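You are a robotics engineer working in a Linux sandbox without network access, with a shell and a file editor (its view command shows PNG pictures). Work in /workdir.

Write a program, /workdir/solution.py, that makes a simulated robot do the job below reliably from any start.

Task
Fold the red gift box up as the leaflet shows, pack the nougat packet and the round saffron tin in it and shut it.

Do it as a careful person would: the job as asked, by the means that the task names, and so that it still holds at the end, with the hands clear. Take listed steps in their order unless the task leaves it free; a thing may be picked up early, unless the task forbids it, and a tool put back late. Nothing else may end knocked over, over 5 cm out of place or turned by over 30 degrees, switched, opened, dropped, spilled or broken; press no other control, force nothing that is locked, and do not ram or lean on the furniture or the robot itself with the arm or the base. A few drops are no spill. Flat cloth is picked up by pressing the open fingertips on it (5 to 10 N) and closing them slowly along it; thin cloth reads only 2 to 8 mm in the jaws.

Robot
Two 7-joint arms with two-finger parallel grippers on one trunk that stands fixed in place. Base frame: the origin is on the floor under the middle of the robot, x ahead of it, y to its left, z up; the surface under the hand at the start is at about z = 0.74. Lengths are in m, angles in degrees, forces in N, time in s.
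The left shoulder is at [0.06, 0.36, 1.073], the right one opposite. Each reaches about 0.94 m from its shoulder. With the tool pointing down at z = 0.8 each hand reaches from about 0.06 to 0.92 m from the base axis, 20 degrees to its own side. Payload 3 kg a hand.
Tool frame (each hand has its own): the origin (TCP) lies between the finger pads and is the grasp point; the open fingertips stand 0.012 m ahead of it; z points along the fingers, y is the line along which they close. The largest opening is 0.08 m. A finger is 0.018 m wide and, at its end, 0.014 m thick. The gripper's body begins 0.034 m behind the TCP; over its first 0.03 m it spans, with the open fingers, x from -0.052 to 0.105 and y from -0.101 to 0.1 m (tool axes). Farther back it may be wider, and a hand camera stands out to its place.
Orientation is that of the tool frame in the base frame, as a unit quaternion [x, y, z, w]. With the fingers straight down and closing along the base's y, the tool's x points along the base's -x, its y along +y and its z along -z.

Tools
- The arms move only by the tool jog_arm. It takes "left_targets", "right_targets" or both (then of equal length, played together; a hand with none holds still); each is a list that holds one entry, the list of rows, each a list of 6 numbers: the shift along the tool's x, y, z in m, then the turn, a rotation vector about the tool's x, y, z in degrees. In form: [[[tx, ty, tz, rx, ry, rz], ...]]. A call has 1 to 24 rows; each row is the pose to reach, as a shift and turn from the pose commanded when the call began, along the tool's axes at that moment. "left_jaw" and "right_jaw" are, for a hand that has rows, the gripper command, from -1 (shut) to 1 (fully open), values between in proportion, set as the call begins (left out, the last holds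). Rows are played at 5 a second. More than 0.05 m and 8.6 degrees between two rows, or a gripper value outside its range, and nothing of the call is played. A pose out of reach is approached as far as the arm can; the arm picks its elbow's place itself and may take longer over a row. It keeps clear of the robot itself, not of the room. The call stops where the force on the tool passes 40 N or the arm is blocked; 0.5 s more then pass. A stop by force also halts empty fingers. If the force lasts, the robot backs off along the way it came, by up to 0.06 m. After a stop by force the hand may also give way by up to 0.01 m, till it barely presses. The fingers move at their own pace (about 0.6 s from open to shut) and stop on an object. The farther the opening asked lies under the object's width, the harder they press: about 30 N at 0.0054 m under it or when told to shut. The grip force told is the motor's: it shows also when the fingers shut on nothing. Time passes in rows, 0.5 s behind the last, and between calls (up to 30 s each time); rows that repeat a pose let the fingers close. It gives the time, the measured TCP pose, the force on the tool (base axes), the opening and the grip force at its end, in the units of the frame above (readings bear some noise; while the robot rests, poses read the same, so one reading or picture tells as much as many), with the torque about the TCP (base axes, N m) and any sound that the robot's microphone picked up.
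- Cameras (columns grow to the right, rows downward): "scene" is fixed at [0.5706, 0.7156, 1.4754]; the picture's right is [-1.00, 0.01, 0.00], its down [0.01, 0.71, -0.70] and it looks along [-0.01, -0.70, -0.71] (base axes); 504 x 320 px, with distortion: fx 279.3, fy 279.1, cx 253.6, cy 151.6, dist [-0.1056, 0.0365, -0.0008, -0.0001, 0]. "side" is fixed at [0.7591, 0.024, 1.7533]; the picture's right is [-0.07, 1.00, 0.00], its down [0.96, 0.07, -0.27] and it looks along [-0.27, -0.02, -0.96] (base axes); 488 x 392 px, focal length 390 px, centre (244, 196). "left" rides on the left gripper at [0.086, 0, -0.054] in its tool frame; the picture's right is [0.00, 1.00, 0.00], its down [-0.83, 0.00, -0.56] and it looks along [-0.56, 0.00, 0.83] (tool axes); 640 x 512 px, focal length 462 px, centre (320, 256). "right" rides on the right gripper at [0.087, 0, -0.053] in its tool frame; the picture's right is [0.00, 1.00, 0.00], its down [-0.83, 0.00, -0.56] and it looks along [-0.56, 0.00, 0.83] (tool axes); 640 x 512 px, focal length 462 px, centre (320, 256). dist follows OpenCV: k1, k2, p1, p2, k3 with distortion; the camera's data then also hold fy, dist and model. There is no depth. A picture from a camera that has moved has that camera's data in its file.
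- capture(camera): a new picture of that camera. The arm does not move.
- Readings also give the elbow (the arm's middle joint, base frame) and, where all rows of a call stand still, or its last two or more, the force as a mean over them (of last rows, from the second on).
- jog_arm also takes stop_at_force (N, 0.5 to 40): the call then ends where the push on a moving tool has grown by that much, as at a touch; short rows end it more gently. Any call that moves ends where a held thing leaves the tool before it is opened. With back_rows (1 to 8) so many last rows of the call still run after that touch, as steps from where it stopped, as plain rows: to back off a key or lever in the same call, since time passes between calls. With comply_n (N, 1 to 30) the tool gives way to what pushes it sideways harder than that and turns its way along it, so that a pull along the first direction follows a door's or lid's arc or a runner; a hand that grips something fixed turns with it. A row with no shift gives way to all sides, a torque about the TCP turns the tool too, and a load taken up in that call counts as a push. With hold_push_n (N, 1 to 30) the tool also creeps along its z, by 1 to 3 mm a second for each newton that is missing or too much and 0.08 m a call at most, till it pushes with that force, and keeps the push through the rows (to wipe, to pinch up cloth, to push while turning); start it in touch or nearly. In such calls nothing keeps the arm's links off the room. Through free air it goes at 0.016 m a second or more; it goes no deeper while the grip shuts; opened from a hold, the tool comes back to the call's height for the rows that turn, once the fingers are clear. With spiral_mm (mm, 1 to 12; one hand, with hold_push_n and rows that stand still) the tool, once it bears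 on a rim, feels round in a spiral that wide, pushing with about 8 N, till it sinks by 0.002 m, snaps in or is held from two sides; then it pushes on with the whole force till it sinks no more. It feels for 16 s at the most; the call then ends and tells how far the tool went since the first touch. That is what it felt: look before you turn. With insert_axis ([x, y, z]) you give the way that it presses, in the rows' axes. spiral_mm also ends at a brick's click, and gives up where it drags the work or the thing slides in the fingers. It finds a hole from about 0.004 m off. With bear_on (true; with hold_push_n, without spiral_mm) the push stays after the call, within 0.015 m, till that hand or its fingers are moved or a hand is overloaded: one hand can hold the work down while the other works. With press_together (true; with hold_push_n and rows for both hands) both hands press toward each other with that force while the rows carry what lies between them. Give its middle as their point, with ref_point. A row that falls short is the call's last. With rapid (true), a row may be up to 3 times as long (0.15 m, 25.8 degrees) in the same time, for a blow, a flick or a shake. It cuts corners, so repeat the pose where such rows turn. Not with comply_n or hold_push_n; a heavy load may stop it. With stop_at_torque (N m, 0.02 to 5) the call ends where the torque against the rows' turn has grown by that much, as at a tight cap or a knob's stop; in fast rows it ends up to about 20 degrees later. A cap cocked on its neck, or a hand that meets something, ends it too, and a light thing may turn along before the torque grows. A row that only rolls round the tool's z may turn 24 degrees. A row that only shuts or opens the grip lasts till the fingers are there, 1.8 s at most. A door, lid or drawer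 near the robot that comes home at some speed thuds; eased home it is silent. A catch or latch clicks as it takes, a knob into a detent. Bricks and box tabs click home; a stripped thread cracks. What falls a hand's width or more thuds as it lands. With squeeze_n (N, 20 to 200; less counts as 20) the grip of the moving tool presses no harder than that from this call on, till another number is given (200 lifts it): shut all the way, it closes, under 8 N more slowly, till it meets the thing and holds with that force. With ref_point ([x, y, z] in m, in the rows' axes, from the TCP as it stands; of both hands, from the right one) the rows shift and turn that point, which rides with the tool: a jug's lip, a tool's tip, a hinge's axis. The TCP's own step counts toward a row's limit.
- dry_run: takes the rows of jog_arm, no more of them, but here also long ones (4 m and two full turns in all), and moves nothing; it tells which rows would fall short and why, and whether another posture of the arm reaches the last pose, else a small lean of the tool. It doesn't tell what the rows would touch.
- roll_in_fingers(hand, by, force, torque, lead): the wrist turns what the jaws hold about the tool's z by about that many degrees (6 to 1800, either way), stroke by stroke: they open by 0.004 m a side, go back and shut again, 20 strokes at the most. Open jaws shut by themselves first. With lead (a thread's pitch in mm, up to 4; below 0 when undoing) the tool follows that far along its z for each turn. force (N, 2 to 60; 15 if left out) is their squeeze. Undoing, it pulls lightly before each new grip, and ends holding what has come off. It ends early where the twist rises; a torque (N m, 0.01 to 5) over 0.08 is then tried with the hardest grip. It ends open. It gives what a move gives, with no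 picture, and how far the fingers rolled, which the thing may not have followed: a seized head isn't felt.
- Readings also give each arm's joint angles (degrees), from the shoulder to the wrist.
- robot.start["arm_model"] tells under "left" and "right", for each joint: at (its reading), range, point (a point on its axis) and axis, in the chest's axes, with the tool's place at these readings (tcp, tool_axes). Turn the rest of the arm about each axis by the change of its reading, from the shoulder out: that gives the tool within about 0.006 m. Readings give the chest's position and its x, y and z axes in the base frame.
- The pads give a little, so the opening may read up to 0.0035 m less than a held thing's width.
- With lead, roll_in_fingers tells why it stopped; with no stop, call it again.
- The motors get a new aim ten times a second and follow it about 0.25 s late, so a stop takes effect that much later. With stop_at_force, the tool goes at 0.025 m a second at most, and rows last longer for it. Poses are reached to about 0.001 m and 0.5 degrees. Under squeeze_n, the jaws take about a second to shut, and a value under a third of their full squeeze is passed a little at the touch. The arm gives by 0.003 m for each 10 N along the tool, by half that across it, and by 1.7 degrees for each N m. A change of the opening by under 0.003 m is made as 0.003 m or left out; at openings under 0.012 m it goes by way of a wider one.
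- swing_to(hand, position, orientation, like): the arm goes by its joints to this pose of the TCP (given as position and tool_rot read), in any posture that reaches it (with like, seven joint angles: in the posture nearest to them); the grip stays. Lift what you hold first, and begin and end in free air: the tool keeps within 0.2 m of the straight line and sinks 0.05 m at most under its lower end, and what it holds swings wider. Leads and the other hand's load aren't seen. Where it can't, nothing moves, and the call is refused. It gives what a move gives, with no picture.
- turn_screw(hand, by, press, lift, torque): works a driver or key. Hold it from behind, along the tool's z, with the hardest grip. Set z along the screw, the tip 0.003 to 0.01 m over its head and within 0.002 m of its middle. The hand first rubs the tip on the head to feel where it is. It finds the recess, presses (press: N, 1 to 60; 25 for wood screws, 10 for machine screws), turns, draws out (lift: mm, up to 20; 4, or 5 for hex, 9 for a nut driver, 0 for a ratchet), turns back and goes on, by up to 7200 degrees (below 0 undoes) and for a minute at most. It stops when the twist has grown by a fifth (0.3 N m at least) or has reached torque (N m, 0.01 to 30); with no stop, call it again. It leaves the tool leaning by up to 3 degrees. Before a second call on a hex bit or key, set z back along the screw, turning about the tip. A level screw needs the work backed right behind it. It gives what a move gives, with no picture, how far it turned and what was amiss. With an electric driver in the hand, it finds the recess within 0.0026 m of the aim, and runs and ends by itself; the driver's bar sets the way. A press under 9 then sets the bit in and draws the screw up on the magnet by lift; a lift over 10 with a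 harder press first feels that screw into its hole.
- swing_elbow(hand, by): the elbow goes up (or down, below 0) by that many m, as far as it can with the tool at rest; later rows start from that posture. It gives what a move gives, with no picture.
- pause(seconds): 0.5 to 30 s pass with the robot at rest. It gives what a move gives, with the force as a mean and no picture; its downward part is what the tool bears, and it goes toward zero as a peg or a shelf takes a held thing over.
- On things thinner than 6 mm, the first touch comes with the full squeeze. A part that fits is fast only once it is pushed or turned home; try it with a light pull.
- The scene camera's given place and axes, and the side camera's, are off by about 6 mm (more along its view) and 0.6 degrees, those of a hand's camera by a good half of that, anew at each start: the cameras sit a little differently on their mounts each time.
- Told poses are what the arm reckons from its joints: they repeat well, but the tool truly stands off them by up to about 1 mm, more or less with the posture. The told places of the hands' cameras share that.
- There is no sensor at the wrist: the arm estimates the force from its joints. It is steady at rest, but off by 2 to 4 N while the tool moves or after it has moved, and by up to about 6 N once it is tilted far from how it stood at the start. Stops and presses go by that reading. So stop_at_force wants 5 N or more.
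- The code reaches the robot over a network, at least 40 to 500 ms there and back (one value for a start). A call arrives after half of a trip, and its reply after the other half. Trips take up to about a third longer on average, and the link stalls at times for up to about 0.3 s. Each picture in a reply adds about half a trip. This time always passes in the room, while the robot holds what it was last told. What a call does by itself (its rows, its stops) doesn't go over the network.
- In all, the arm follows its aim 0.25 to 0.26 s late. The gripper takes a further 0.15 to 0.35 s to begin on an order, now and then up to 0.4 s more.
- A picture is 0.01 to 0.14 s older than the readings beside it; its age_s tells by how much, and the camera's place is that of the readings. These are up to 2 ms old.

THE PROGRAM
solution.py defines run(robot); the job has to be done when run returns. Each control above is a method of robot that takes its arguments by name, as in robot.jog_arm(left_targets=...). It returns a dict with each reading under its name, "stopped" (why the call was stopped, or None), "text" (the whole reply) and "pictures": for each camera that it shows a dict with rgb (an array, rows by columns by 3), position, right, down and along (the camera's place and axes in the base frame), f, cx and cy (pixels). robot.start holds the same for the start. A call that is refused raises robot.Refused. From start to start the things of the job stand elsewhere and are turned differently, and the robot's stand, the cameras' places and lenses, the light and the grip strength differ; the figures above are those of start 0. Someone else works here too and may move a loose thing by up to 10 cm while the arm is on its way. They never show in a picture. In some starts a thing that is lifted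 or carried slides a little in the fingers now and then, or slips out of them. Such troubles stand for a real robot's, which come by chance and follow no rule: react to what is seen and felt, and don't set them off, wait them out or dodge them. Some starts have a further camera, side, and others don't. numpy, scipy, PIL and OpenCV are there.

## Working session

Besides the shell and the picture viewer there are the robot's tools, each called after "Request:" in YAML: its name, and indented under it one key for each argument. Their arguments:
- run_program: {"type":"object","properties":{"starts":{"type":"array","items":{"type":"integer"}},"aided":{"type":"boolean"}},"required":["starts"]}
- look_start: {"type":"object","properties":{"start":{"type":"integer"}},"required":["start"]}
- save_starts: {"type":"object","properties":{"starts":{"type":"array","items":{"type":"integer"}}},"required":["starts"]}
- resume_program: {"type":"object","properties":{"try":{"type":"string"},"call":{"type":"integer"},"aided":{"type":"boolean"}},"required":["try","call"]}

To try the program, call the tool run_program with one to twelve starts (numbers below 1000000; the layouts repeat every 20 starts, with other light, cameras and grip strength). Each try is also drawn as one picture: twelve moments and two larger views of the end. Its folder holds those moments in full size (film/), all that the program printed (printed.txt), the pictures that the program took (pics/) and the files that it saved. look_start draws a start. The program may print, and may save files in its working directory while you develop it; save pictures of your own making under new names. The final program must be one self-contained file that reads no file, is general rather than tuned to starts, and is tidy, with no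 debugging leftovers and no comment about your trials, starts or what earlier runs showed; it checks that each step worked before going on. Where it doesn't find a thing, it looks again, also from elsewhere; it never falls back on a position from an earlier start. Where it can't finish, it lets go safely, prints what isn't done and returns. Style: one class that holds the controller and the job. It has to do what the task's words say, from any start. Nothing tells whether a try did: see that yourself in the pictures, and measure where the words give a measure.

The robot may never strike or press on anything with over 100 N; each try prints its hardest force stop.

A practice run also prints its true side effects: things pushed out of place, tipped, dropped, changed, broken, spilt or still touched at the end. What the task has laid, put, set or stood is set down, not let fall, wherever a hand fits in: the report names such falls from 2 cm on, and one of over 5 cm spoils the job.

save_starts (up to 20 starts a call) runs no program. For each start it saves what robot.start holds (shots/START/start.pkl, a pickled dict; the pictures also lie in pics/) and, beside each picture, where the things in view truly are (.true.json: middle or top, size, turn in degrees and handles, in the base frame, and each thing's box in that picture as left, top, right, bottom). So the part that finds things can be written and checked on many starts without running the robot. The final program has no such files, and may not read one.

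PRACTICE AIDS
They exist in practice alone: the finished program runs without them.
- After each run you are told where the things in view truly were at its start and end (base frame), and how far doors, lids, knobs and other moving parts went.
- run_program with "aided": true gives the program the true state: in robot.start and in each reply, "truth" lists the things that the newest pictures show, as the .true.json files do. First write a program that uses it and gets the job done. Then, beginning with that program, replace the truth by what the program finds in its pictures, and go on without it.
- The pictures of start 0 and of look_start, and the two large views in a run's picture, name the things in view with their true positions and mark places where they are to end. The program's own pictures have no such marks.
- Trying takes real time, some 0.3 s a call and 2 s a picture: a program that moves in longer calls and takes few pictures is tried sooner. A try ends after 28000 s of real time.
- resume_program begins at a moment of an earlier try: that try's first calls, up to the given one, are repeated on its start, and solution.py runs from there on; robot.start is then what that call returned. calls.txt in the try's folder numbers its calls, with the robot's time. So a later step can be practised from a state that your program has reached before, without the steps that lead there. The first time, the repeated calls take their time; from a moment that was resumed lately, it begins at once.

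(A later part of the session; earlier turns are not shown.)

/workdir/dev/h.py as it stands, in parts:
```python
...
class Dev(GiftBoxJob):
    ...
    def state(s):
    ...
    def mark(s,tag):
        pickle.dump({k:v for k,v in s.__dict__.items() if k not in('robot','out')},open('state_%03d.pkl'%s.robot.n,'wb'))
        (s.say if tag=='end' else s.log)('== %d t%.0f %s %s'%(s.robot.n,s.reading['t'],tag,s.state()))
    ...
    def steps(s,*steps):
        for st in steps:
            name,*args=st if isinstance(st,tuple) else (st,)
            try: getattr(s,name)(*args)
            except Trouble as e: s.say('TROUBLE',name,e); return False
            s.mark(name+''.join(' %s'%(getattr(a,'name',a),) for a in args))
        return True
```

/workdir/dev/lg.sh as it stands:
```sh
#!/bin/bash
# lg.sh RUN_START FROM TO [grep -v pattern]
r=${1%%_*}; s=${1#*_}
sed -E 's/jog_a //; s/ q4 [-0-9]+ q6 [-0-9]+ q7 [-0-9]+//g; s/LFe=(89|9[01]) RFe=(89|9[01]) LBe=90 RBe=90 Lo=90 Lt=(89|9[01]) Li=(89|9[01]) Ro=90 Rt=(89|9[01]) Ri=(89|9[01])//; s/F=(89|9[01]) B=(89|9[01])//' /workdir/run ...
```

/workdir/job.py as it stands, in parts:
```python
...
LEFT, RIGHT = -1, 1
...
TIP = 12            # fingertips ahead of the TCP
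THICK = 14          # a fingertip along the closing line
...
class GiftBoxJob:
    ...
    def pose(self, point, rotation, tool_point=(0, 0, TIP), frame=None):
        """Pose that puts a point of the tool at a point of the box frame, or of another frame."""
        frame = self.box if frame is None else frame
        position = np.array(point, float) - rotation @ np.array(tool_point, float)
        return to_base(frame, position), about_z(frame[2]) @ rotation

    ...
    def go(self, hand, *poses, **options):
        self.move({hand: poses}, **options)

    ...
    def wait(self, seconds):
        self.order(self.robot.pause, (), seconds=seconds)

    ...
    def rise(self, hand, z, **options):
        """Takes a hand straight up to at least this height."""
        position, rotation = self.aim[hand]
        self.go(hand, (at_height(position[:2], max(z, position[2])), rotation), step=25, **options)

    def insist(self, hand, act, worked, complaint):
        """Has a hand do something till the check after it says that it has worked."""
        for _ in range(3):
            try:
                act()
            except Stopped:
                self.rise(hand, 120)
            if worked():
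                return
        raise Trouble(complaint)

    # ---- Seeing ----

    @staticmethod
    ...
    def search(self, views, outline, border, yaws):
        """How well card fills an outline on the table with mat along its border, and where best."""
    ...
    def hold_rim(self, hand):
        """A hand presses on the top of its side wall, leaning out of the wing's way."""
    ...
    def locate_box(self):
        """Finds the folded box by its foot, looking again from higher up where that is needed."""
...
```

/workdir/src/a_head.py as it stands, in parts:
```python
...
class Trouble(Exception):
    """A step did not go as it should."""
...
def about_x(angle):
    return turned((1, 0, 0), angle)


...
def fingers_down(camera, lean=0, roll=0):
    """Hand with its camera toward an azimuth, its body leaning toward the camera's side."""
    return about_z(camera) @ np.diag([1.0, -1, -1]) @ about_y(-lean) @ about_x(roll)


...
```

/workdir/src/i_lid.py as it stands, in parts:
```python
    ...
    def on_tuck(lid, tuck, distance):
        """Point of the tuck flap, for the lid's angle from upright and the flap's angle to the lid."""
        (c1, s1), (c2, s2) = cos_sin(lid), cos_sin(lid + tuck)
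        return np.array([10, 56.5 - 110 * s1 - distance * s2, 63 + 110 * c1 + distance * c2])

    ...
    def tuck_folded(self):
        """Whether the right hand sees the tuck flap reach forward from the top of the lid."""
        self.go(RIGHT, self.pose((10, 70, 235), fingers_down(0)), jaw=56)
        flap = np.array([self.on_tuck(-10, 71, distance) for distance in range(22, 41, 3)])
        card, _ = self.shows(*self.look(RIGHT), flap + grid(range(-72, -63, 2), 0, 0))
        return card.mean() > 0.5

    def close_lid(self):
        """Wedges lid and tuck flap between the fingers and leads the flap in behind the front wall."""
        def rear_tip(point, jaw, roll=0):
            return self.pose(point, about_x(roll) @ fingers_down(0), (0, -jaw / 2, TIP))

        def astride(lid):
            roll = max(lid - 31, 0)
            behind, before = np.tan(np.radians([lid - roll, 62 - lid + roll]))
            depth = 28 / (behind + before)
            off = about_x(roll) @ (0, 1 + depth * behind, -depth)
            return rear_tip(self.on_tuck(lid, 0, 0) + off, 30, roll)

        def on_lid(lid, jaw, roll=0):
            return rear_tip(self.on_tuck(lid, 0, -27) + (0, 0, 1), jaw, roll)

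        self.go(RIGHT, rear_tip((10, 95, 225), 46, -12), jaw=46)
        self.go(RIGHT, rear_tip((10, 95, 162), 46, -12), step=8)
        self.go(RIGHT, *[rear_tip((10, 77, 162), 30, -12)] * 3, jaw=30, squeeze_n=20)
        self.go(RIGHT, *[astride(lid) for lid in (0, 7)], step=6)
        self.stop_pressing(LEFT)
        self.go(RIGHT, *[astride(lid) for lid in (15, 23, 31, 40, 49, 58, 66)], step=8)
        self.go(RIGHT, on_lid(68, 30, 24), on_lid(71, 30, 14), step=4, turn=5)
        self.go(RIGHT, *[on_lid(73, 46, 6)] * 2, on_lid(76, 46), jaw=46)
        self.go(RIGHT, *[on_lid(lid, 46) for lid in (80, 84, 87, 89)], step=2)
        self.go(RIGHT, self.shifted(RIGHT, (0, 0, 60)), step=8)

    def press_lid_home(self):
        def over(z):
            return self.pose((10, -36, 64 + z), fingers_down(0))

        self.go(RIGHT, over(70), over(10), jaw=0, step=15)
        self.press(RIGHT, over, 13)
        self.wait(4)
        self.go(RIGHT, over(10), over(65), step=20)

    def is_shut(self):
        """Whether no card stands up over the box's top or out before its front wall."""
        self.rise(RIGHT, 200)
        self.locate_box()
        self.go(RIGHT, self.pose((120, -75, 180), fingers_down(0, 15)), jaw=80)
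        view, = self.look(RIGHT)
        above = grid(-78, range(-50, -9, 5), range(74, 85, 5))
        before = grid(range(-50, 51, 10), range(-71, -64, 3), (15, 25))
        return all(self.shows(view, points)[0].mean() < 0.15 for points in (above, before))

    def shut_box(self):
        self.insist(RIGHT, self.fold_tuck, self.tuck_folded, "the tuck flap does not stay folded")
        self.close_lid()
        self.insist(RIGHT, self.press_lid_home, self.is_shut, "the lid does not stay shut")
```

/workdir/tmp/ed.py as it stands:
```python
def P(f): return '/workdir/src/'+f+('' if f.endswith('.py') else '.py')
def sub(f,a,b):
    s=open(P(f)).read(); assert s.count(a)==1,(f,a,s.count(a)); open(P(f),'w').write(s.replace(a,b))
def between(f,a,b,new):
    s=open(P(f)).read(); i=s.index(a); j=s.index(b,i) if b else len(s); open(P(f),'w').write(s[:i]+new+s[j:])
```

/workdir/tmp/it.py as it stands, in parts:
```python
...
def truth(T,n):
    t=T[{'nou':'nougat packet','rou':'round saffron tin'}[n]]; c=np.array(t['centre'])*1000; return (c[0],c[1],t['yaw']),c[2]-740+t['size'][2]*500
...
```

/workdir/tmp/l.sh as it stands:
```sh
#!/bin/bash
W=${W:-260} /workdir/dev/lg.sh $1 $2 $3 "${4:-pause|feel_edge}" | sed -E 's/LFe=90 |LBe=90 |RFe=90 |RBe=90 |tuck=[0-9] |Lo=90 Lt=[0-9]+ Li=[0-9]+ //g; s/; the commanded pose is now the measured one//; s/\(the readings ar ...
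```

```bash
cd /workdir; cat > tmp/tab_lid.py <<'EOF'
import re,glob,sys,os
for d in sorted(glob.glob('/workdir/runs/*_start*')):
    r=int(os.path.basename(d)[:3])
    if r<int(sys.argv[1]) or not os.path.exists(d+'/log.txt'): continue
    txt=open(d+'/log.txt').read()
    ents=re.split(r'\n(?=#)',txt)
    st={'lid':0,'tuck':0,'box':'','Lw':0,'Rw':0}
    out=[]
    for e in ents:
        m=re.search(r'\n      (\[[^\]]*\]) (.*)',e)
        if m:
            st['box']=m.group(1)
            for k in('lid','tuck','Lw','Rw'):
                mm=re.search(r'\b'+k+r'=(-?\d+)',m.group(2)); st[k]=int(mm.group(1)) if mm else 0
        h=e.split('\n')[0]
        if re.search(r' (fold_tuck|close_lid):',h) and 'pause' not in h:
            F=re.search(r'F\[([^\]]*)\]',h); F=[int(x) for x in F.group(1).split()]
            out.append((h.split()[2].split(':')[0],st['lid'],st['tuck'],F[1],F[2],st['box'],st['Lw'],st['Rw']))
    ft=[o for o in out if o[0]=='fold_tuck']; cl=[o for o in out if o[0]=='close_lid']
    if not cl: continue
    print(os.path.basename(d).replace('_start','_').ljust(8),'W%d,%d'%ft[0][6:],' '.join('%d/%d'%o[1:3] for o in ft[-4:-3]+ft[-2:]),'|',' '.join('%d/%d(%d,%d)'%o[1:5] for o in cl[1:8]),cl[4][5] if len(cl)>4 else '')
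EOF
python tmp/tab_lid.py 90
```

```text
092_16   W90,92 -15/52 -25/118 -15/69 | -16/69(-1,1) 5/58(3,10) 50/-3(-1,3) 63/-10(1,2) 77/-15(1,2) 82/-21(2,4) 88/-28(-1,4) [+7 +43 +0]
093_16   W91,94 -16/122 -5/79 -5/57 | -6/123(0,6) -6/125(1,2) -6/125(1,2) -6/125(1,2) 0/119(0,1) 7/119(1,0) 16/119(2,4) [+1 -1 +0]
094_16   W90,94 -8/49 -20/123 -6/64 | -8/99(-1,2) -7/108(2,2) -7/108(2,2) -7/108(2,2) 0/118(2,2) 8/119(1,1) 17/119(1,3) [+1 -0 +0]
095_16   W92,94 -8/48 -20/124 -6/65 | -8/100(-1,3) -8/106(0,1) -8/106(0,1) -8/106(0,2) 0/118(0,1) 5/119(1,0) 12/119(2,3) [+1 -1 +0]
096_1    W91,96 -8/48 0/114 -3/67 | -5/97(1,3) -3/102(2,3) 11/110(3,3) 68/94(0,2) 72/66(1,3) 76/66(2,2) 87/60(2,4) [+6 +14 +4]
096_11   W90,95 -7/47 -10/119 -4/70 | -5/98(-1,1) -3/102(-1,0) 14/109(0,0) 68/87(-1,-1) 72/69(-1,1) 76/69(0,0) 87/62(-1,1) [+12 +16 +4]
096_7    W90,100 -8/48 0/114 -5/66 | -7/100(0,3) -4/104(1,0) 12/111(2,3) 68/92(0,4) 72/66(1,1) 76/66(1,1) 87/59(1,4) [+10 +13 +5]
097_1    W94,94 -8/48 -21/123 -7/67 | -9/100(2,3) -7/107(2,2) 4/119(2,2) 64/123(1,2) 69/109(1,2) 74/102(2,0) 88/92(1,2) [-2 -0 -0]
097_13   W95,96 -8/49 -20/114 -6/64 | -8/99(-2,2) -7/106(0,1) 12/114(-1,7) 66/109(-1,1) 70/103(-1,0) 75/101(0,0) 88/92(0,1) [-4 +6 -0]
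097_2    W92,95 -9/49 -24/123 -8/72 | -10/100(-1,1) -8/108(-2,1) 6/119(-2,2) 64/121(-2,-2) 69/106(-2,0) 73/102(-1,0) 88/92(-2,0) [-3 +0 -0]
097_4    W96,90 -9/49 -22/120 -7/69 | -9/95(-1,3) -8/102(-1,1) 7/116(0,3) 64/117(2,3) 68/104(1,2) 72/103(0,0) 86/93(0,2) [-6 +1 +0]
098_0    W95,91 -9/48 -28/120 -12/70 | -16/102(1,3) -9/106(1,4) 8/117(0,2) 65/118(1,3) 70/104(1,1) 74/102(0,2) 88/91(1,3) [-2 +2 -0]
098_15   W90,96 -8/48 -19/123 -6/61 | -7/98(0,2) -6/105(1,0) 4/118(1,1) 64/118(1,2) 69/104(1,0) 74/102(0,0) 87/92(0,1) [+1 +1 +0]
098_6    W94,92 -10/49 -26/122 -9/71 | -11/102(0,1) -10/107(3,-1) 6/119(3,2) 64/124(5,4) 69/107(2,3) 74/102(2,1) 88/92(0,4) [-2 -1 -0]
098_9    W95,95 -9/49 -24/122 -8/72 | -9/100(0,4) -7/108(2,2) 7/120(2,2) 65/120(1,3) 70/104(2,2) 74/102(1,1) 88/92(0,2) [-3 +1 -0]
100_10   W93,96 -9/48 -26/115 -11/67 | -12/102(1,1) -9/106(1,2) 8/114(0,3) 66/111(2,1) 71/103(0,1) 75/101(0,1) 88/92(0,3) [-1 +6 -1]
100_14   W94,93 -9/49 -24/122 -8/72 | -10/99(-2,2) -9/105(-1,1) 6/117(-2,0) 63/126(1,4) 68/115(-2,3) 72/103(-1,1) 87/92(-1,3) [-3 -4 -0]
100_16   W94,92 -7/47 -19/123 -6/66 | -8/99(1,2) -7/107(1,1) 6/118(2,3) 64/119(-1,2) 69/104(-1,1) 73/102(0,0) 88/92(0,2) [-5 +2 +0]
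100_17   W91,89 -8/48 -22/123 -8/72 | -9/100(1,2) -8/108(1,0) 5/120(1,2) 64/121(0,0) 70/104(0,2) 74/102(0,0) 88/91(2,0) [-6 +1 +1]
100_3    W94,92 -10/49 -29/120 -12/70 | -14/101(2,2) -10/105(2,3) 7/116(2,1) 65/117(-1,3) 69/104(-1,4) 73/102(0,3) 88/92(1,4) [-2 +3 -0]
100_8    W92,95 -9/49 -25/123 -8/72 | -10/101(-1,4) -9/108(0,3) 8/118(0,3) 65/117(-1,3) 70/104(1,2) 74/102(0,3) 88/92(-1,3) [-2 +2 -0]
100_9    W92,95 -9/50 -20/123 -6/61 | -8/98(1,4) -7/107(1,4) 4/118(2,2) 62/131(-1,2) 67/123(-1,3) 71/103(1,2) 87/92(3,4) [+2 -6 +0]
101_100  W93,93 -10/49 -25/121 -8/70 | -10/98(1,2) -9/105(1,2) 8/116(2,0) 64/116(2,2) 69/104(2,4) 72/103(2,2) 87/93(2,3) [-4 +3 +0]
101_101  W92,95 -9/48 -30/121 -13/70 | -16/102(-2,1) -9/106(-1,2) 8/116(-2,2) 65/116(0,2) 69/104(-1,1) 73/102(-1,0) 88/92(-2,1) [-2 +2 +0]
101_102  W94,94 -8/48 -20/124 -7/65 | -9/101(4,1) -8/108(4,0) 5/119(3,1) 64/120(0,2) 69/104(3,1) 73/102(1,-1) 87/92(2,1) [+2 +0 -0]
101_104  W92,95 -8/48 -22/124 -7/65 | -10/102(-1,3) -9/108(1,3) 4/120(1,0) 64/122(-2,4) 68/109(-1,2) 73/102(1,1) 88/92(2,2) [-4 -2 -0]
101_105  W92,93 -9/49 -21/123 -6/68 | -9/99(-1,0) -8/106(0,0) 5/117(-1,0) 64/120(1,0) 69/104(0,0) 73/102(0,0) 87/92(-1,1) [+2 -0 -0]
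101_107  W94,96 -9/49 -19/123 -6/63 | -8/96(0,2) -7/105(-1,1) 8/119(1,2) 64/118(-1,2) 68/104(0,1) 73/102(1,1) 87/92(0,2) [+2 +2 -1]
101_111  W95,96 -8/48 -22/114 -7/67 | -9/99(0,2) -8/107(1,1) 12/114(0,6) 66/112(0,-1) 70/104(0,-1) 74/102(0,0) 88/92(-1,2) [+1 +4 +0]
101_112  W92,92 -9/49 -24/121 -7/71 | -9/100(0,3) -8/106(2,3) 8/116(2,4) 65/116(1,2) 69/104(2,2) 74/102(1,2) 88/92(2,3) [-3 +2 +0]
101_115  W96,94 -9/49 -26/122 -10/72 | -11/101(1,1) -10/107(1,1) 7/118(2,1) 65/119(-1,2) 70/104(0,0) 74/102(0,1) 88/92(1,1) [-3 +1 -0]
101_119  W94,93 -8/49 -20/123 -7/67 | -9/102(0,0) -8/107(0,0) 6/120(1,1) 64/121(1,0) 68/106(0,1) 73/102(-1,0) 88/92(-1,0) [-2 +0 -0]
107_208  W93,96 -9/48 -28/114 -12/67 | -17/104(0,0) -10/106(1,-1) 8/114(-1,2) 66/111(0,-1) 71/103(0,-3) 74/102(0,-3) 88/92(1,0) [-1 +6 +0]
107_210  W95,96 -8/48 -21/114 -6/63 | -8/100(1,2) -7/107(0,4) 12/114(-2,9) 65/111(1,3) 70/104(0,1) 75/101(0,2) 88/92(0,3) [+2 +6 +0]
107_211  W94,93 -8/49 -21/124 -7/65 | -9/99(-3,0) -8/104(-1,-2) 5/118(0,3) 64/120(2,1) 69/104(0,1) 73/102(0,-1) 88/92(-1,2) [-4 +1 -0]
107_212  W95,97 -9/49 -22/114 -7/67 | -9/100(-2,2) -8/106(0,3) 10/114(-3,7) 67/104(-2,-1) 71/103(-1,0) 75/101(-1,0) 88/92(-1,1) [+2 +9 +0]
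107_214  W94,97 -8/49 -20/114 -6/61 | -8/98(0,2) -7/105(1,3) 13/114(-1,7) 66/109(2,0) 70/104(2,0) 75/101(2,0) 88/92(2,1) [+2 +6 +0]
107_215  W95,94 -9/50 -22/123 -7/66 | -8/99(0,2) -7/107(0,2) 5/119(3,2) 64/121(4,2) 69/104(1,3) 73/102(1,2) 87/92(1,2) [-3 -0 -0]
107_216  W91,93 -8/48 -18/124 -7/67 | -9/101(-1,4) -8/107(-3,1) 4/120(-1,4) 64/120(-1,3) 69/104(-1,3) 74/102(-2,2) 88/92(-2,4) [+2 +1 +0]
107_217  W93,95 -8/49 -18/124 -6/62 | -7/99(0,5) -6/108(-1,2) 5/119(0,3) 64/119(-2,3) 69/104(0,0) 74/102(0,-1) 87/92(-1,2) [+2 +1 +0]
107_219  W94,97 -10/49 -26/114 -10/67 | -13/101(1,3) -11/107(2,3) 8/114(0,8) 66/109(1,1) 71/103(1,2) 74/102(2,2) 88/92(2,3) [-2 +6 +0]
107_233  W95,95 -10/49 -26/122 -9/72 | -11/100(2,2) -9/106(1,1) 7/117(2,2) 65/116(0,2) 69/104(3,2) 74/102(2,1) 87/92(1,2) [-3 +2 +0]
107_242  W90,89 -8/49 -21/123 -7/72 | -8/100(-1,1) -7/106(-2,3) 6/118(-2,0) 65/117(0,0) 70/104(-1,1) 74/102(-2,1) 88/92(-2,2) [-7 +2 +1]
108_209  W94,94 -9/49 -22/123 -8/67 | -10/100(0,2) -8/107(1,1) 7/120(1,3) 63/125(-1,4) 68/114(-3,1) 72/103(0,1) 87/92(0,1) [-3 -2 +0]
108_220  W95,95 -9/48 -25/122 -9/72 | -10/100(-1,1) -9/106(-2,0) 8/116(1,1) 64/130(1,0) 69/106(-2,0) 73/103(0,0) 87/92(-1,2) [-3 -3 -0]
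108_221  W94,96 -10/49 -30/115 -14/67 | -21/100(0,8) -16/94(4,12) 0/97(2,31) 60/68(-1,3) 64/73(0,3) 60/80(0,1) 66/84(-2,3) [-2 +50 -2]
108_223  W94,92 -9/49 -20/123 -7/70 | -8/100(-1,1) -7/107(-1,-1) 5/118(0,1) 64/122(-1,2) 70/104(-2,1) 75/102(1,-1) 88/92(-2,2) [-3 -0 +0]
108_224  W94,93 -10/49 -28/121 -10/71 | -12/103(-1,3) -9/106(2,3) 8/116(1,2) 65/116(2,-2) 70/104(1,0) 74/102(1,1) 88/92(0,4) [-3 +2 -0]
108_225  W93,92 -9/49 -26/121 -10/71 | -11/101(-2,1) -9/106(-2,2) 7/116(0,1) 65/117(-1,0) 70/104(-2,0) 73/102(-1,0) 88/92(-2,0) [-3 +2 -0]
108_226  W92,97 -9/48 -23/114 -8/67 | -10/99(0,3) -9/106(-1,2) 9/114(0,5) 59/104(5,18) 71/70(2,-1) 75/68(1,1) 87/61(-1,4) [+2 +10 +1 tilt1]
108_227  W96,95 -8/49 -19/123 -6/64 | -8/100(-1,1) -6/105(1,0) 5/120(1,-2) 64/123(0,0) 69/108(0,1) 73/102(-2,0) 88/92(-1,1) [-3 -1 -1]
108_228  W96,94 -8/48 -26/122 -9/72 | -11/101(0,2) -10/107(0,1) 5/119(-1,4) 64/121(1,3) 69/104(-1,4) 74/102(0,2) 88/91(-1,3) [-2 -0 -0]
108_229  W94,96 -9/48 -22/123 -7/71 | -9/100(1,1) -7/106(2,0) 5/119(1,0) 64/120(0,-2) 69/104(1,-2) 74/102(-1,-1) 88/92(3,-1) [+1 +1 +0]
108_230  W95,92 -10/49 -28/122 -11/71 | -12/102(0,0) -9/107(0,0) 7/118(1,2) 65/117(-1,1) 70/104(0,1) 74/102(2,0) 87/92(0,1) [-2 +3 +1]
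108_231  W93,95 -9/49 -24/122 -8/72 | -10/101(-1,0) -8/107(-2,0) 5/119(-1,1) 64/121(-1,2) 68/106(-3,2) 73/102(-2,1) 87/92(-2,2) [+2 +1 -1]
```

```bash
cd /workdir; cat src/h_pack.py; W=200 tmp/l.sh 108_226 436 475 "pause" | sed -E 's/Ro=90 Rt=9[01] Ri=8[89] //' | cut -c1-130; ls runs/108_start226 runs/108_start221 | head -60 | paste -sd' '
```

```text
    # ---- Packing ----

    def find_gift(self, gift):
        """Looks down on the table beside the box, from one place after another."""
        best, place = 0.05, None
        for x, y in ((470, -190), (600, -170), (520, -360), (370, -200), (500, -20)):
            self.go(RIGHT, (np.array([x, y, 330.0]), fingers_down(180, -20)), jaw=68)
            contrast, seen = self.spot(*self.look(RIGHT), gift, (x - 20, y), 250, (BOARD / 2,))
            if contrast > best:
                best, place = contrast, seen
            if best > 0.1:
                break
        if place is None:
            raise Trouble(f"the {gift.name} is not to be seen")
        return place

    def sight_gift(self, gift, near, floors):
        """Place of a gift under the right hand, with the view that shows it."""
        view, = self.look(RIGHT)
        contrast, place = self.spot(view, gift, near, 40, floors)
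        if contrast < gift.contrast:
            raise Trouble(f"the {gift.name} is no longer where it was")
        return place, view

    def take_gift(self, gift):
        def over(z):
            return self.pose((gift.off_middle, 0, floor + 9 + z), fingers_down(0, 5), frame=place)

        place, floor = self.find_gift(gift), BOARD
        self.go(RIGHT, over(150), over(90))
        place, view = self.sight_gift(gift, place, np.arange(0, 13, 1.5))
        beside = to_base(place, grid(range(-20, 21, 5), (-36, 36), BOARD / 2))
        floor = BOARD * (1 - self.sample(view, view["mat"], beside).mean())
        self.go(RIGHT, over(60), over(32))
        place, _ = self.sight_gift(gift, place, floor + np.arange(-3, 4, 1.5))
        self.go(RIGHT, over(28))
        self.go(RIGHT, over(0), stop_at_force=8)
        self.set_jaw(RIGHT, 0, rows=6, squeeze_n=20)
        self.go(RIGHT, over(35), step=20, carrying=True)
        if not self.holds(gift):
            raise Slipped(f"the {gift.name} is not between the fingers")

    def holds(self, gift):
        return abs(self.opening(RIGHT) - gift.width) < 5

    def put_gift(self, gift):
        x, y = np.subtract(gift.slot, (0, gift.off_middle))

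        def tips(x, y, z):
            return self.pose((x, y, z), about_y(gift.roll) @ fingers_down(-90, 5))

        self.go(RIGHT, tips(245, -25, 65), tips(170, -25, 95), tips(x, y - 10, 95), tips(x, y, 80),
                tips(x, y, gift.tips_z + 22), step=25, carrying=True)
        with suppress(Stopped):
            self.go(RIGHT, tips(x, y, gift.tips_z), stop_at_force=8, carrying=True)
        self.set_jaw(RIGHT, self.opening(RIGHT) + 4.5, rows=4)
        self.go(RIGHT, tips(x, y, 75), step=20)

    def locate_box(self):
        """Finds the folded box by its foot, looking again from higher up where that is needed."""
        known = self.box
        for corner in ((105, -85, 135), (140, -100, 260)):
            self.go(RIGHT, self.pose(corner, fingers_down(-45), frame=known))
            views = self.look(RIGHT)
            match, self.box = self.search(views, FOOT, FOOT[:3], known[2] + np.arange(-45, 46, 3))
            if match > 0.5 and self.fit_box(views, FOOT_EDGES, 0.5) > 25:
                return
        raise Trouble("the box is not to be seen")

    def check_box(self):
        """Finds the box and slides it back to its place for packing if it has been pushed away."""
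        self.locate_box()
        off = np.subtract(self.box, FOR_PACKING)
        if np.hypot(*off[:2]) > 20 or abs(off[2]) > 8:
            self.go(RIGHT, self.pose((200, -60, 200), fingers_down(-90)))
            self.rise(LEFT, 270)
            self.go(LEFT, self.at_front_wall(LEFT, -70, 270, 170))
            self.pinch_front(LEFT)
            self.slide_by_front(FOR_PACKING)
            self.release_front(LEFT)
            self.locate_box()

    def packed(self, gift):
        """Whether the right hand, looking in over the front wall, sees a gift on the box's floor."""
        self.go(RIGHT, self.pose((0, -25, 130), fingers_down(-90, -5)))
        contrast, place = self.spot(*self.look(RIGHT), gift, self.box, 80, np.arange(CARD, 25, 2))
        x, y, _ = to_frame(self.box, at_height(place[:2], 0))
        return contrast > gift.contrast and abs(x) < 62 and abs(y) < 36

    def set_down(self, gift):
        """Lowers a gift that the right hand holds onto whatever is under it, and leaves it there."""
        if self.holds(gift):
            with suppress(Stopped):
                self.go(RIGHT, self.shifted(RIGHT, (0, 0, 18 - self.aim[RIGHT][0][2])), stop_at_force=8)
            self.set_jaw(RIGHT, gift.width + 5, rows=4)
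        self.rise(RIGHT, 190)

    def make_room(self):
        """Sets the tin aside if it lies where a finger has to go down beside the packet."""
        nougat, tin = self.find_gift(NOUGAT), self.find_gift(TIN)
        along, across, _ = to_frame(nougat, at_height(tin[:2], 0))
        if abs(along - NOUGAT.off_middle) < 42 and abs(across) < 82:
            self.take_gift(TIN._replace(yaws=(nougat[2] % 180 + 90,)))
            position, rotation = self.aim[RIGHT]
            aside = to_base(nougat, (along, np.copysign(92, across), position[2]))
            self.go(RIGHT, (aside, rotation), step=20, carrying=True)
            self.set_down(TIN)

    def pack(self, gift):
        for _ in range(6):
            self.check_box()
            try:
                if gift is NOUGAT:
                    self.make_room()
                self.take_gift(gift)
                self.put_gift(gift)
            except Trouble as trouble:
                print(f"Looking again: {trouble}")
                self.set_down(gift)
            self.check_box()
            if self.packed(gift):
                return
        raise Trouble(f"the {gift.name} does not get into the box")

#437 bare:457 right shows card 0.00 mat 1.00 edge 0.00
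#438 fold_tuck:1166 r p[10 56 208] F[1 0 0] w60
#439 fold_tuck:1168 r p[10 56 208] F[-1 0 0] w20
#440 fold_tuck:1169 r p[10 56 209] F[0 0 0] w2
#441 fold_tuck:1172 r p[9 59 200] F[2 0 2] w2 [+2 -0 -0] F=90 B=87 lid=-9 tuck=48 Lw=92 Rw=97 nou[-28 3 12] rou[29 -3 11]
#442 fold_tuck:1173 r p[10 60 204] F[-1 0 -1] w80 [+2 -0 -0] Lw=92 Rw=97 nou[-28 3 12] rou[29 -3 11]
#443 fold_tuck:1174 r p[9 89 138] F[5 -1 12] w80 [+2 -0 -0] F=90 B=85 lid=-23 tuck=114 Lw=92 Rw=97 nou[-28 3 12] rou[29 -3 11]
#445 fold_tuck:1177 r p[10 61 221] F[1 0 1] w80 [+2 -0 +1] lid=-8 tuck=67 Lw=92 Rw=97 nou[-28 4 12] rou[29 -3 11]
#446 tuck_folded:1181 r p[10 70 247] F[0 -1 0] w56
#448 tuck_folded:1183 right shows card 1.00 mat 0.00 edge 0.00
#449 close_lid:1201 r p[10 75 242] F[-1 0 0] w46
#450 close_lid:1202 r p[10 75 180] F[0 0 3] w46 [+2 -0 +1] lid=-10 tuck=99 Lw=92 Rw=97 nou[-28 4 12] rou[29 -3 11]
#451 close_lid:1203 r p[10 65 178] F[-1 -1 2] w31 [+2 -0 +1] lid=-9 tuck=106 Lw=92 Rw=97 nou[-28 4 12] rou[29 -3 11]
#452 close_lid:1204 r p[10 31 169] F[1 0 5] w31 [+2 -0 +1] lid=9 tuck=114 Lw=92 Rw=97 nou[-28 4 12] rou[29 -3 11]
#453 stop_pressing:662 l p[-117 -30 188] F[2 3 -1] w30 [+2 -0 +1] lid=10 tuck=114 Lw=92 Rw=97 nou[-28 4 12] rou[29 -3 11]
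#454 close_lid:1206 r p[10 -34 109] F[3 5 18] w32 [+2 +10 +1 tilt1] lid=59 tuck=104 Lw=92 Rw=96 nou[-29 12 13]tilt1 rou[29 4 11]ti
#455 close_lid:1207 r p[9 -39 100] F[2 2 -1] w29 >> stopped in row 5 (right hand): the held thing left the tool [+2 +10 +1] lid=71
#456 close_lid:1208 r p[10 -47 97] F[2 1 1] w46 [+3 +4 -2] lid=75 tuck=68 Lw=92 Rw=96 nou[-28 8 12] rou[30 -2 11]
#457 close_lid:1209 r p[10 -49 79] F[2 -1 4] w46 [+3 +4 -2] lid=87 tuck=61 Lw=92 Rw=96 nou[-28 8 12] rou[30 -2 11]
#458 close_lid:1210 r p[10 -49 138] F[1 1 1] w46 [+3 +4 -2] lid=53 tuck=61 Lw=92 Rw=96 nou[-28 8 12] rou[30 -2 11]
#459 press_lid_home:1216 r p[11 -36 86] F[0 0 1] w0 [+2 +18 +1] lid=84 tuck=62 Lw=92 Rw=96 nou[-29 17 12] rou[30 9 11]
#460 press:304 r p[10 -36 78] F[5 -3 12] w0 [+2 +19 +1] lid=88 tuck=49 Lw=92 Rw=96 nou[-29 18 12] rou[29 9 11]
#462 press_lid_home:1219 r p[10 -36 142] F[0 -1 0] w0 [+2 +19 +1] lid=55 tuck=54 Lw=92 Rw=96 nou[-29 18 12] rou[29 9 11]
#463 rise:320 r p[10 -36 200] F[1 0 1] w0
#464 locate_box:1040 r p[105 -85 147] F[1 1 -1] w0
#466 locate_box:1041 right match 0.70 fit 66 [506.7 215.7 -90.3] [+2 -1 +0] F=9
#467 is_shut:1225 r p[123 -75 192] F[0 1 0] w80 [+2 -1 +0] lid=55 tuck=54 Lw=92 Rw=96 nou[-29 -1 12] rou[29 -11 11]
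#469 is_shut:1226 right shows card 0.93 mat 0.00 edge 0.07
#470 press_lid_home:1216 r p[10 -36 87] F[1 0 0] w0 [+2 +17 +0] lid=84 tuck=59 Lw=92 Rw=96 nou[-29 14 12] rou[29 4 11]
#471 press:304 r p[10 -35 78] F[2 -1 10] w0 [+1 +18 +0] lid=88 tuck=49 Lw=92 Rw=96 nou[-30 15 12] rou[28 6 11]
#472 press:304 r p[10 -35 78] F[3 -2 12] w0 [+1 +18 +0] lid=88 tuck=45 Lw=92 Rw=96 nou[-30 15 12] rou[28 6 11]
#474 press_lid_home:1219 r p[11 -35 141] F[0 0 0] w0 [+1 +18 +0] lid=56 tuck=54 Lw=92 Rw=96 nou[-30 15 12] rou[29 5 11]
#475 rise:320 r p[10 -36 201] F[1 1 -1] w0
runs/108_start221: calls.txt film film.png log.txt pics printed.txt solution.py state_128.pkl state_164.pkl state_171.pkl state_181.pkl state_206.pkl state_233.pkl state_245.pkl state_301.pkl state_352.pkl state_384.pkl state_410.pkl state_449.pkl state_480.pkl  runs/108_start226: calls.txt film film.png log.txt pics printed.txt solution.py state_123.pkl state_160.pkl state_167.pkl state_177.pkl state_204.pkl state_230.pkl state_242.pkl state_291.pkl state_339.pkl state_372.pkl state_398.pkl state_437.pkl state_497.pkl
```

```bash
cd /workdir; W=200 tmp/l.sh 108_225 440 520 "pause" | grep -E "close_lid|press|is_shut|locate|click" | sed -E 's/Ro=90 Rt=9[01] Ri=8[89] //; s/nou.*//' | cut -c1-170 | tail -16; sed -i 's/for o in cl\[1:8\]/for o in cl[A:B]/; s/^for d in/A,B=map(int,sys.argv[2:4])\nfor d in/' tmp/tab_lid.py; python tmp/tab_lid.py 97 8 9 | sed -E 's/.*\| //; s/\(.*//' | paste -sd' '
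```

```text
#467 close_lid:1203 r p[10 65 178] F[-2 -2 2] w32 [-3 +1 +1] lid=-9 tuck=106 Ro=90 Rt=93 Ri=87 Lw=93 Rw=92 
#468 close_lid:1204 r p[10 33 167] F[0 0 1] w32 [-3 +1 +1] lid=7 tuck=116 Ro=90 Rt=93 Ri=87 Lw=93 Rw=92 
#469 stop_pressing:662 l p[-116 -30 187] F[-1 0 2] w30 [-3 +1 +1] lid=7 tuck=118 Ro=90 Rt=93 Ri=87 Lw=93 Rw=92 
#470 close_lid:1206 r p[10 -37 99] F[1 -1 0] w29 [-3 +2 -0] lid=65 tuck=117 Ro=90 Rt=93 Ri=87 Lw=93 Rw=92 
#471 close_lid:1207 r p[10 -40 100] F[0 -2 0] w29 [-3 +1 -0] lid=70 tuck=104 Ro=90 Rt=93 Ri=87 Lw=93 Rw=92 
#472 close_lid:1208 r p[10 -47 96] F[0 -1 0] w46 [-2 -6 -3] lid=73 tuck=102 Ro=90 Rt=93 Ri=87 Lw=93 Rw=92 
#473 close_lid:1209 r p[10 -49 78] F[-1 -2 0] w46 [-2 -6 -3] lid=88 tuck=92 Ro=90 Rt=93 Ri=87 Lw=93 Rw=92 
#474 close_lid:1210 r p[10 -50 138] F[0 0 0] w46
#475 press_lid_home:1216 r p[10 -36 86] F[-1 1 0] w11
#476 press:304 r p[10 -35 73] F[0 -3 3] w0 [-2 -6 -3] lid=91 tuck=88 Ro=90 Rt=93 Ri=87 Lw=93 Rw=92 
#477 press:304 r p[10 -35 73] F[2 -5 11] w0 [-2 -6 -3] lid=92 tuck=88 Ro=90 Rt=93 Ri=87 Lw=93 Rw=92 
#479 press_lid_home:1219 r p[11 -36 141] F[0 -1 -1] w0 [-2 -6 -3] lid=91 tuck=88 Ro=90 Rt=93 Ri=87 Lw=93 Rw=92 
#481 locate_box:1040 r p[105 -85 148] F[-1 0 0] w0
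#483 locate_box:1041 right match 0.73 fit 67 [484.3 214.7 -92.7] [+1 -0 -0] F=8
#484 is_shut:1225 r p[123 -75 192] F[-1 0 -1] w80 [+1 -0 -0] lid=91 tuck=88 Ro=90 Rt=93 Ri=87 Lw=93 Rw=92 
#486 is_shut:1226 right shows card 0.00 mat 1.00 edge 0.00 shows card 0.00 mat 1.00 edge 0.00
88/92 88/92 88/92 86/93 88/91 87/92 88/92 88/92 88/92 87/92 88/92 88/91 88/92 88/92 87/92 87/93 88/92 88/92 88/92 87/92 87/92 88/92 88/92 88/92 88/92 88/92 88/92 88/92 88/92 88/92 87/92 88/92 87/92 88/92 87/92 88/92 87/92 87/92 41/69 88/92 88/92 88/92 53/61 88/92 89/91 88/92 88/92 88/92
```

```bash
cd /workdir; cp -r src src_108; cat > tmp/e1.py <<'EOF'
from ed import *
f='i_lid.py'
sub(f,'''self.go(RIGHT, self.pose((10, 70, 235), fingers_down(0)), jaw=56)''','''self.go(RIGHT, self.pose((10, 70, 235), fingers_down(0)), jaw=60)''')
sub(f,'''        """Wedges lid and tuck flap between the fingers and leads the flap in behind the front wall."""
''','''        """Wedges lid and tuck flap between the fingers and leads the flap in behind the front wall.

        The wedge is loose at first: where the flap bears on a wing, a tight one pushes the box away.
        """
''')
sub(f,'''            roll = max(lid - 31, 0)
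            behind, before = np.tan(np.radians([lid - roll, 62 - lid + roll]))
''','''            roll, wedge = max(lid - 31, 0), np.interp(lid, (31, 52), (71, 62))
            behind, before = np.tan(np.radians([lid - roll, wedge - lid + roll]))
''')
sub(f,'''        self.go(RIGHT, rear_tip((10, 95, 225), 46, -12), jaw=46)
        self.go(RIGHT, rear_tip((10, 95, 162), 46, -12), step=8)
        self.go(RIGHT, *[rear_tip((10, 77, 162), 30, -12)] * 3, jaw=30, squeeze_n=20)
''','''        self.go(RIGHT, rear_tip((10, 109, 222), 60, -12))
        self.go(RIGHT, rear_tip((10, 109, 159), 60, -12), step=8)
        self.go(RIGHT, *[rear_tip((10, 77, 162), 30, -12)] * 3, jaw=30, step=8, squeeze_n=20)
''')
sub(f,'''    def press_lid_home(self):
''','''    def reopen_lid(self):
        """Lifts the lid by the edge of a tuck flap that has stayed outside, and holds the box again."""
        def lifting(lid, shift=(0, 0, 0)):
            rotation = about_x(np.clip(lid + 20, 0, 35)) @ fingers_down(0)
            return self.pose(self.on_tuck(lid, 62, 55) + shift, rotation, (0, -THICK, TIP - 22))

        self.go(RIGHT, lifting(66, (0, -40, 110)), lifting(66, (0, -30, 0)), jaw=0)
        self.go(RIGHT, *[lifting(lid) for lid in range(66, -35, -10)], step=12)
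        self.wait(5)
        self.go(RIGHT, lifting(0), lifting(0, (0, 0, 50)), self.pose((170, -60, 250), fingers_down(0)))
        self.locate_box()
        self.hold_rim(LEFT)
        self.go(RIGHT, self.pose((170, 20, 270), fingers_down(0)))

    def press_lid_home(self):
''')
sub(f,'''        self.rise(RIGHT, 200)
        self.locate_box()
''','''        self.rise(RIGHT, 200, jaw=0)
        self.locate_box()
''')
sub(f,'''        self.close_lid()
        self.insist(RIGHT, self.press_lid_home, self.is_shut, "the lid does not stay shut")
''','''        for _ in range(3):
            with suppress(Stopped):
                self.close_lid()
            if self.is_shut():
                self.insist(RIGHT, self.press_lid_home, self.is_shut, "the lid does not stay shut")
                return
            self.reopen_lid()
            if not self.tuck_folded():
                break
        raise Trouble("the tuck flap does not go in behind the front wall")
''')
EOF
cd tmp; python e1.py; cd ..; python dev/build.py; python dev/dry.py | tail -3; for s in 221 226; do sed -n '1,3p' runs/108_start$s/calls.txt | cut -c1-200; done; grep -E "^(449|470) " runs/108_start221/calls.txt | cut -c1-120;  grep -E "^(437|458) " runs/108_start226/calls.txt | cut -c1-120
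```

```text
packedGi          sig 0.094 mrg  47 gap  48 low 263 q6  51 q4  85..114 14:302 9:314 13:318 11:343 8:351
fold_wings        sig 0.060 mrg  15 gap  65 low 137 q6   1 q4  92..153 9:42 14:61 13:68 15:99 3:107
shut_box          sig 0.030 mrg  23 gap  87 low 148 q6  27 q4  43..151 13:168 14:169 9:175 11:193 8:195
1 1.3 s pause
2 1.4 s capture
3 1.5 s capture
1 1.3 s pause
2 1.5 s capture
3 1.8 s capture
449 747.2 s capture
470 794.5 s jog_arm
437 774.4 s capture
458 823.0 s jog_arm
```

```bash
cd /workdir; cat > tmp/e1.py <<'EOF'
from ed import *
f='i_lid.py'
sub(f,'self.rise(RIGHT, 200, jaw=0)','self.rise(RIGHT, 240, jaw=0)')
EOF
cd tmp; python e1.py; cd ..; python dev/build.py; cat > solution.py <<'EOF'
import sys; sys.path.insert(0,"/workdir")
from dev.h import *
CASES={747.2:(221,449,449),794.5:(221,449,470),774.4:(226,437,437),823.0:(226,437,458)}
def run(robot):
    t=min(CASES,key=lambda k:abs(k-robot.start['t'])); st,n,at=CASES[t]; print(robot.start['t'],CASES[t])
    d=Dev(robot,resume=(108,st,n),at=at if at!=n else None)
    d.fine=('reopen_lid',)
    if at!=n:
        d.robot.truth.update(d.robot.now)
        d.say('shut?',d.is_shut())
        d.steps('reopen_lid'); d.say('folded',d.tuck_folded(),d.state())
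        d.steps('close_lid'); d.say('shut?',d.is_shut())
    else: d.steps('shut_box')
    d.mark('end')
EOF
```

```text
(no output)
```

Request:
resume_program:
  try: "108_start226"
  call: 458
  aided: true

```text
start 226: the program ran to its end; ended at 904 s after 53 calls; force stops 0; side effects: none; picture: runs/109_start226/film.png
truly, at the start (base frame, m): red gift box middle [0.495, 0.1, 0.741], turned -81.0 degrees; nougat packet middle [0.489, -0.337, 0.759], turned -150.0 degrees; red gift box inside top [0.499, 0.101, 0.742], turned -81.0 degrees; round saffron tin middle [0.435, -0.257, 0.758], turned -138.0 degrees; red gift box left outer wall middle [0.476, 0.215, 0.741], turned to -0.0 degrees (shut 90.0, open 0.0); red gift box left back ear middle [0.561, 0.221, 0.741], turned to 0.0 degrees (shut 90.0, open 0.0); red gift box back wall middle [0.581, 0.114, 0.741], turned to -0.0 degrees (shut 90.0, open 0.0); red gift box left wall top middle [0.47, 0.248, 0.741], turned to 0.0 degrees (shut 90.0, open 0.0); red gift box left front ear middle [0.393, 0.193, 0.741], turned to -0.0 degrees (shut 90.0, open 0.0); red gift box front wall middle [0.409, 0.086, 0.741], turned to 0.0 degrees (shut 90.0, open 0.0); red gift box left inner wall middle [0.465, 0.281, 0.741], turned to 0.0 degrees (shut 90.0, open 0.0); red gift box left lid wing middle [0.65, 0.228, 0.741], turned to 0.0 degrees (shut 90.0, open 0.0); red gift box lid middle [0.665, 0.128, 0.741], turned to -0.0 degrees (shut 90.0, open 0.0); red gift box right back ear middle [0.597, 0.007, 0.741], turned to 0.0 degrees (shut 90.0, open 0.0); red gift box right outer wall middle [0.514, -0.015, 0.741], turned to -0.0 degrees (shut 90.0, open 0.0); red gift box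 right front ear middle [0.428, -0.021, 0.741], turned to -0.0 degrees (shut 90.0, open 0.0)
truly, at the end (base frame, m): red gift box middle [0.506, 0.211, 0.741], turned -94.0 degrees; nougat packet middle [0.511, 0.242, 0.752], turned 177.0 degrees; red gift box inside top [0.51, 0.211, 0.742], turned -94.0 degrees; round saffron tin middle [0.498, 0.184, 0.751], turned -142.0 degrees; red gift box left lid wing middle [0.509, 0.288, 0.822], turned to 91.7 degrees (shut 90.0, open 0.0); red gift box tuck flap middle [0.452, 0.215, 0.866], turned to 59.9 degrees (shut 90.0, open 0.0); red gift box left wall top middle [0.512, 0.294, 0.803], turned to 89.4 degrees (shut 90.0, open 0.0); red gift box right lid wing middle [0.498, 0.136, 0.822], turned to 96.2 degrees (shut 90.0, open 0.0); red gift box right wall top middle [0.5, 0.127, 0.803], turned to 88.8 degrees (shut 90.0, open 0.0); red gift box lid middle [0.519, 0.21, 0.839], turned to 47.7 degrees (shut 90.0, open 0.0); red gift box left front ear middle [0.481, 0.297, 0.77], turned to 89.5 degrees (shut 90.0, open 0.0); red gift box left outer wall middle [0.512, 0.297, 0.772], turned to 89.6 degrees (shut 90.0, open 0.0); red gift box left inner wall middle [0.512, 0.292, 0.773], turned to 90.0 degrees (shut 90.0, open 0.0); red gift box right front ear middle [0.469, 0.13, 0.77], turned to 89.5 degrees (shut 90.0, open 0.0); red gift box left back ear middle [0.543, 0.292, 0.77], turned to 89.5 degrees (shut 90.0, open 0.0); red gift box right outer wall middle [0.5, 0.125, 0.772], turned to 89.6 degrees (shut 90.0, open 0.0)
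truly, parts that move: red gift box left outer wall turns from 90 (shut) to 0 (open) degrees: -0 at the start, -0.5 to 90.5 on the way, 89.6 at the end; red gift box left back ear turns from 90 (shut) to 0 (open) degrees: 0 at the start, -23.4 to 155.1 on the way, 89.5 at the end; red gift box back wall turns from 90 (shut) to 0 (open) degrees: -0 at the start, -0 to 150.3 on the way, 91.2 at the end; red gift box left wall top turns from 90 (shut) to 0 (open) degrees: 0 at the start, -0.4 to 89.5 on the way, 89.4 at the end; red gift box left front ear turns from 90 (shut) to 0 (open) degrees: -0 at the start, -21.8 to 159.8 on the way, 89.5 at the end; red gift box front wall turns from 90 (shut) to 0 (open) degrees: 0 at the start, 0 to 147 on the way, 90.8 at the end; red gift box left inner wall turns from 90 (shut) to 0 (open) degrees: 0 at the start, 0 to 140.5 on the way, 90 at the end; red gift box left lid wing turns from 90 (shut) to 0 (open) degrees: 0 at the start, 0 to 172 on the way, 91.7 at the end
823.0 (226, 437, 458)
shut? False
folded True [+2 -1 +0] F=91 B=89 lid=-5 tuck=57 LFe=90 RFe=90 LBe=90 RBe=90 Lo=90 Lt=89 Li=90 Ro=90 Rt=89 Ri=90 Lw=92 Rw=96 nou[-29   2  12] rou[29 -7 11] 
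shut? False
== 511 t904 end [+2 -1 +0] F=91 B=91 lid=48 tuck=60 LFe=90 RFe=90 LBe=90 RBe=90 Lo=90 Lt=89 Li=90 Ro=90 Rt=89 Ri=90 Lw=92 Rw=96 nou[-29   2  12] rou[29 -7 11]
```

Request:
resume_program:
  try: "108_start221"
  call: 449
  aided: true

```text
start 221: the program ran to its end; ended at 826 s after 41 calls; force stops 1, the hardest at 40 N; side effects: none; picture: runs/110_start221/film.png
truly, at the start (base frame, m): red gift box middle [0.554, 0.267, 0.741], turned -104.0 degrees; nougat packet middle [0.62, -0.028, 0.759], turned 31.0 degrees; red gift box inside top [0.558, 0.266, 0.742], turned -104.0 degrees; round saffron tin middle [0.676, -0.108, 0.758], turned 43.0 degrees; red gift box front wall middle [0.47, 0.289, 0.741], turned to 0.0 degrees (shut 90.0, open 0.0); red gift box right front ear middle [0.444, 0.184, 0.741], turned to -0.0 degrees (shut 90.0, open 0.0); red gift box left front ear middle [0.498, 0.393, 0.741], turned to -0.0 degrees (shut 90.0, open 0.0); red gift box right outer wall middle [0.525, 0.154, 0.741], turned to -0.0 degrees (shut 90.0, open 0.0); red gift box left outer wall middle [0.583, 0.38, 0.741], turned to -0.0 degrees (shut 90.0, open 0.0); red gift box right wall top middle [0.516, 0.122, 0.741], turned to 0.0 degrees (shut 90.0, open 0.0); red gift box back wall middle [0.638, 0.245, 0.741], turned to -0.0 degrees (shut 90.0, open 0.0); red gift box left wall top middle [0.591, 0.413, 0.741], turned to 0.0 degrees (shut 90.0, open 0.0); red gift box right inner wall middle [0.508, 0.09, 0.741], turned to 0.0 degrees (shut 90.0, open 0.0); red gift box right back ear middle [0.61, 0.141, 0.741], turned to 0.0 degrees (shut 90.0, open 0.0); red gift box left back ear middle [0.663, 0.351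, 0.741], turned to 0.0 degrees (shut 90.0, open 0.0); red gift box left inner wall middle [0.599, 0.445, 0.741], turned to 0.0 degrees (shut 90.0, open 0.0)
truly, at the end (base frame, m): red gift box middle [0.489, 0.217, 0.741], turned -93.0 degrees; nougat packet middle [0.494, 0.246, 0.752], turned -3.0 degrees; red gift box inside top [0.493, 0.217, 0.742], turned -93.0 degrees; round saffron tin middle [0.486, 0.189, 0.751], turned 40.0 degrees; red gift box left wall top middle [0.493, 0.3, 0.803], turned to 96.3 degrees (shut 90.0, open 0.0); red gift box right wall top middle [0.485, 0.133, 0.803], turned to 91.0 degrees (shut 90.0, open 0.0); red gift box left lid wing middle [0.493, 0.293, 0.778], turned to 93.8 degrees (shut 90.0, open 0.0); red gift box left front ear middle [0.462, 0.302, 0.771], turned to 89.5 degrees (shut 90.0, open 0.0); red gift box left outer wall middle [0.493, 0.303, 0.772], turned to 89.6 degrees (shut 90.0, open 0.0); red gift box left inner wall middle [0.493, 0.298, 0.772], turned to 83.0 degrees (shut 90.0, open 0.0); red gift box right front ear middle [0.454, 0.135, 0.771], turned to 89.5 degrees (shut 90.0, open 0.0); red gift box left back ear middle [0.524, 0.299, 0.77], turned to 89.5 degrees (shut 90.0, open 0.0); red gift box lid middle [0.489, 0.217, 0.801], turned to 91.3 degrees (shut 90.0, open 0.0); red gift box right lid wing middle [0.486, 0.142, 0.778], turned to 95.8 degrees (shut 90.0, open 0.0); red gift box right outer wall middle [0.485, 0.131, 0.772], turned to 89.6 degrees (shut 90.0, open 0.0); red gift box right inner wall middle [0.485, 0.136, 0.772], turned to 88.3 degrees (shut 90.0, open 0.0)
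truly, parts that move: red gift box front wall turns from 90 (shut) to 0 (open) degrees: 0 at the start, 0 to 146.4 on the way, 89.4 at the end; red gift box right front ear turns from 90 (shut) to 0 (open) degrees: -0 at the start, -19.9 to 162.2 on the way, 89.5 at the end; red gift box left front ear turns from 90 (shut) to 0 (open) degrees: -0 at the start, -19.9 to 170.8 on the way, 89.5 at the end; red gift box right outer wall turns from 90 (shut) to 0 (open) degrees: -0 at the start, -2 to 90.4 on the way, 89.6 at the end; red gift box left outer wall turns from 90 (shut) to 0 (open) degrees: -0 at the start, -0.8 to 90.4 on the way, 89.6 at the end; red gift box right wall top turns from 90 (shut) to 0 (open) degrees: 0 at the start, -0.4 to 92.1 on the way, 91 at the end; red gift box back wall turns from 90 (shut) to 0 (open) degrees: -0 at the start, -0 to 150.1 on the way, 90.9 at the end; red gift box left wall top turns from 90 (shut) to 0 (open) degrees: 0 at the start, -0.4 to 96.8 on the way, 96.3 at the end
747.2 (221, 449, 449)
== 490 t826 end [+1 -1 -0] F=89 B=91 lid=91 tuck=88 LFe=90 RFe=90 LBe=90 RBe=90 Lo=90 Lt=96 Li=83 Ro=90 Rt=91 Ri=88 Lw=94 Rw=96 nou[-28   3  12] rou[29 -2 11]
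```

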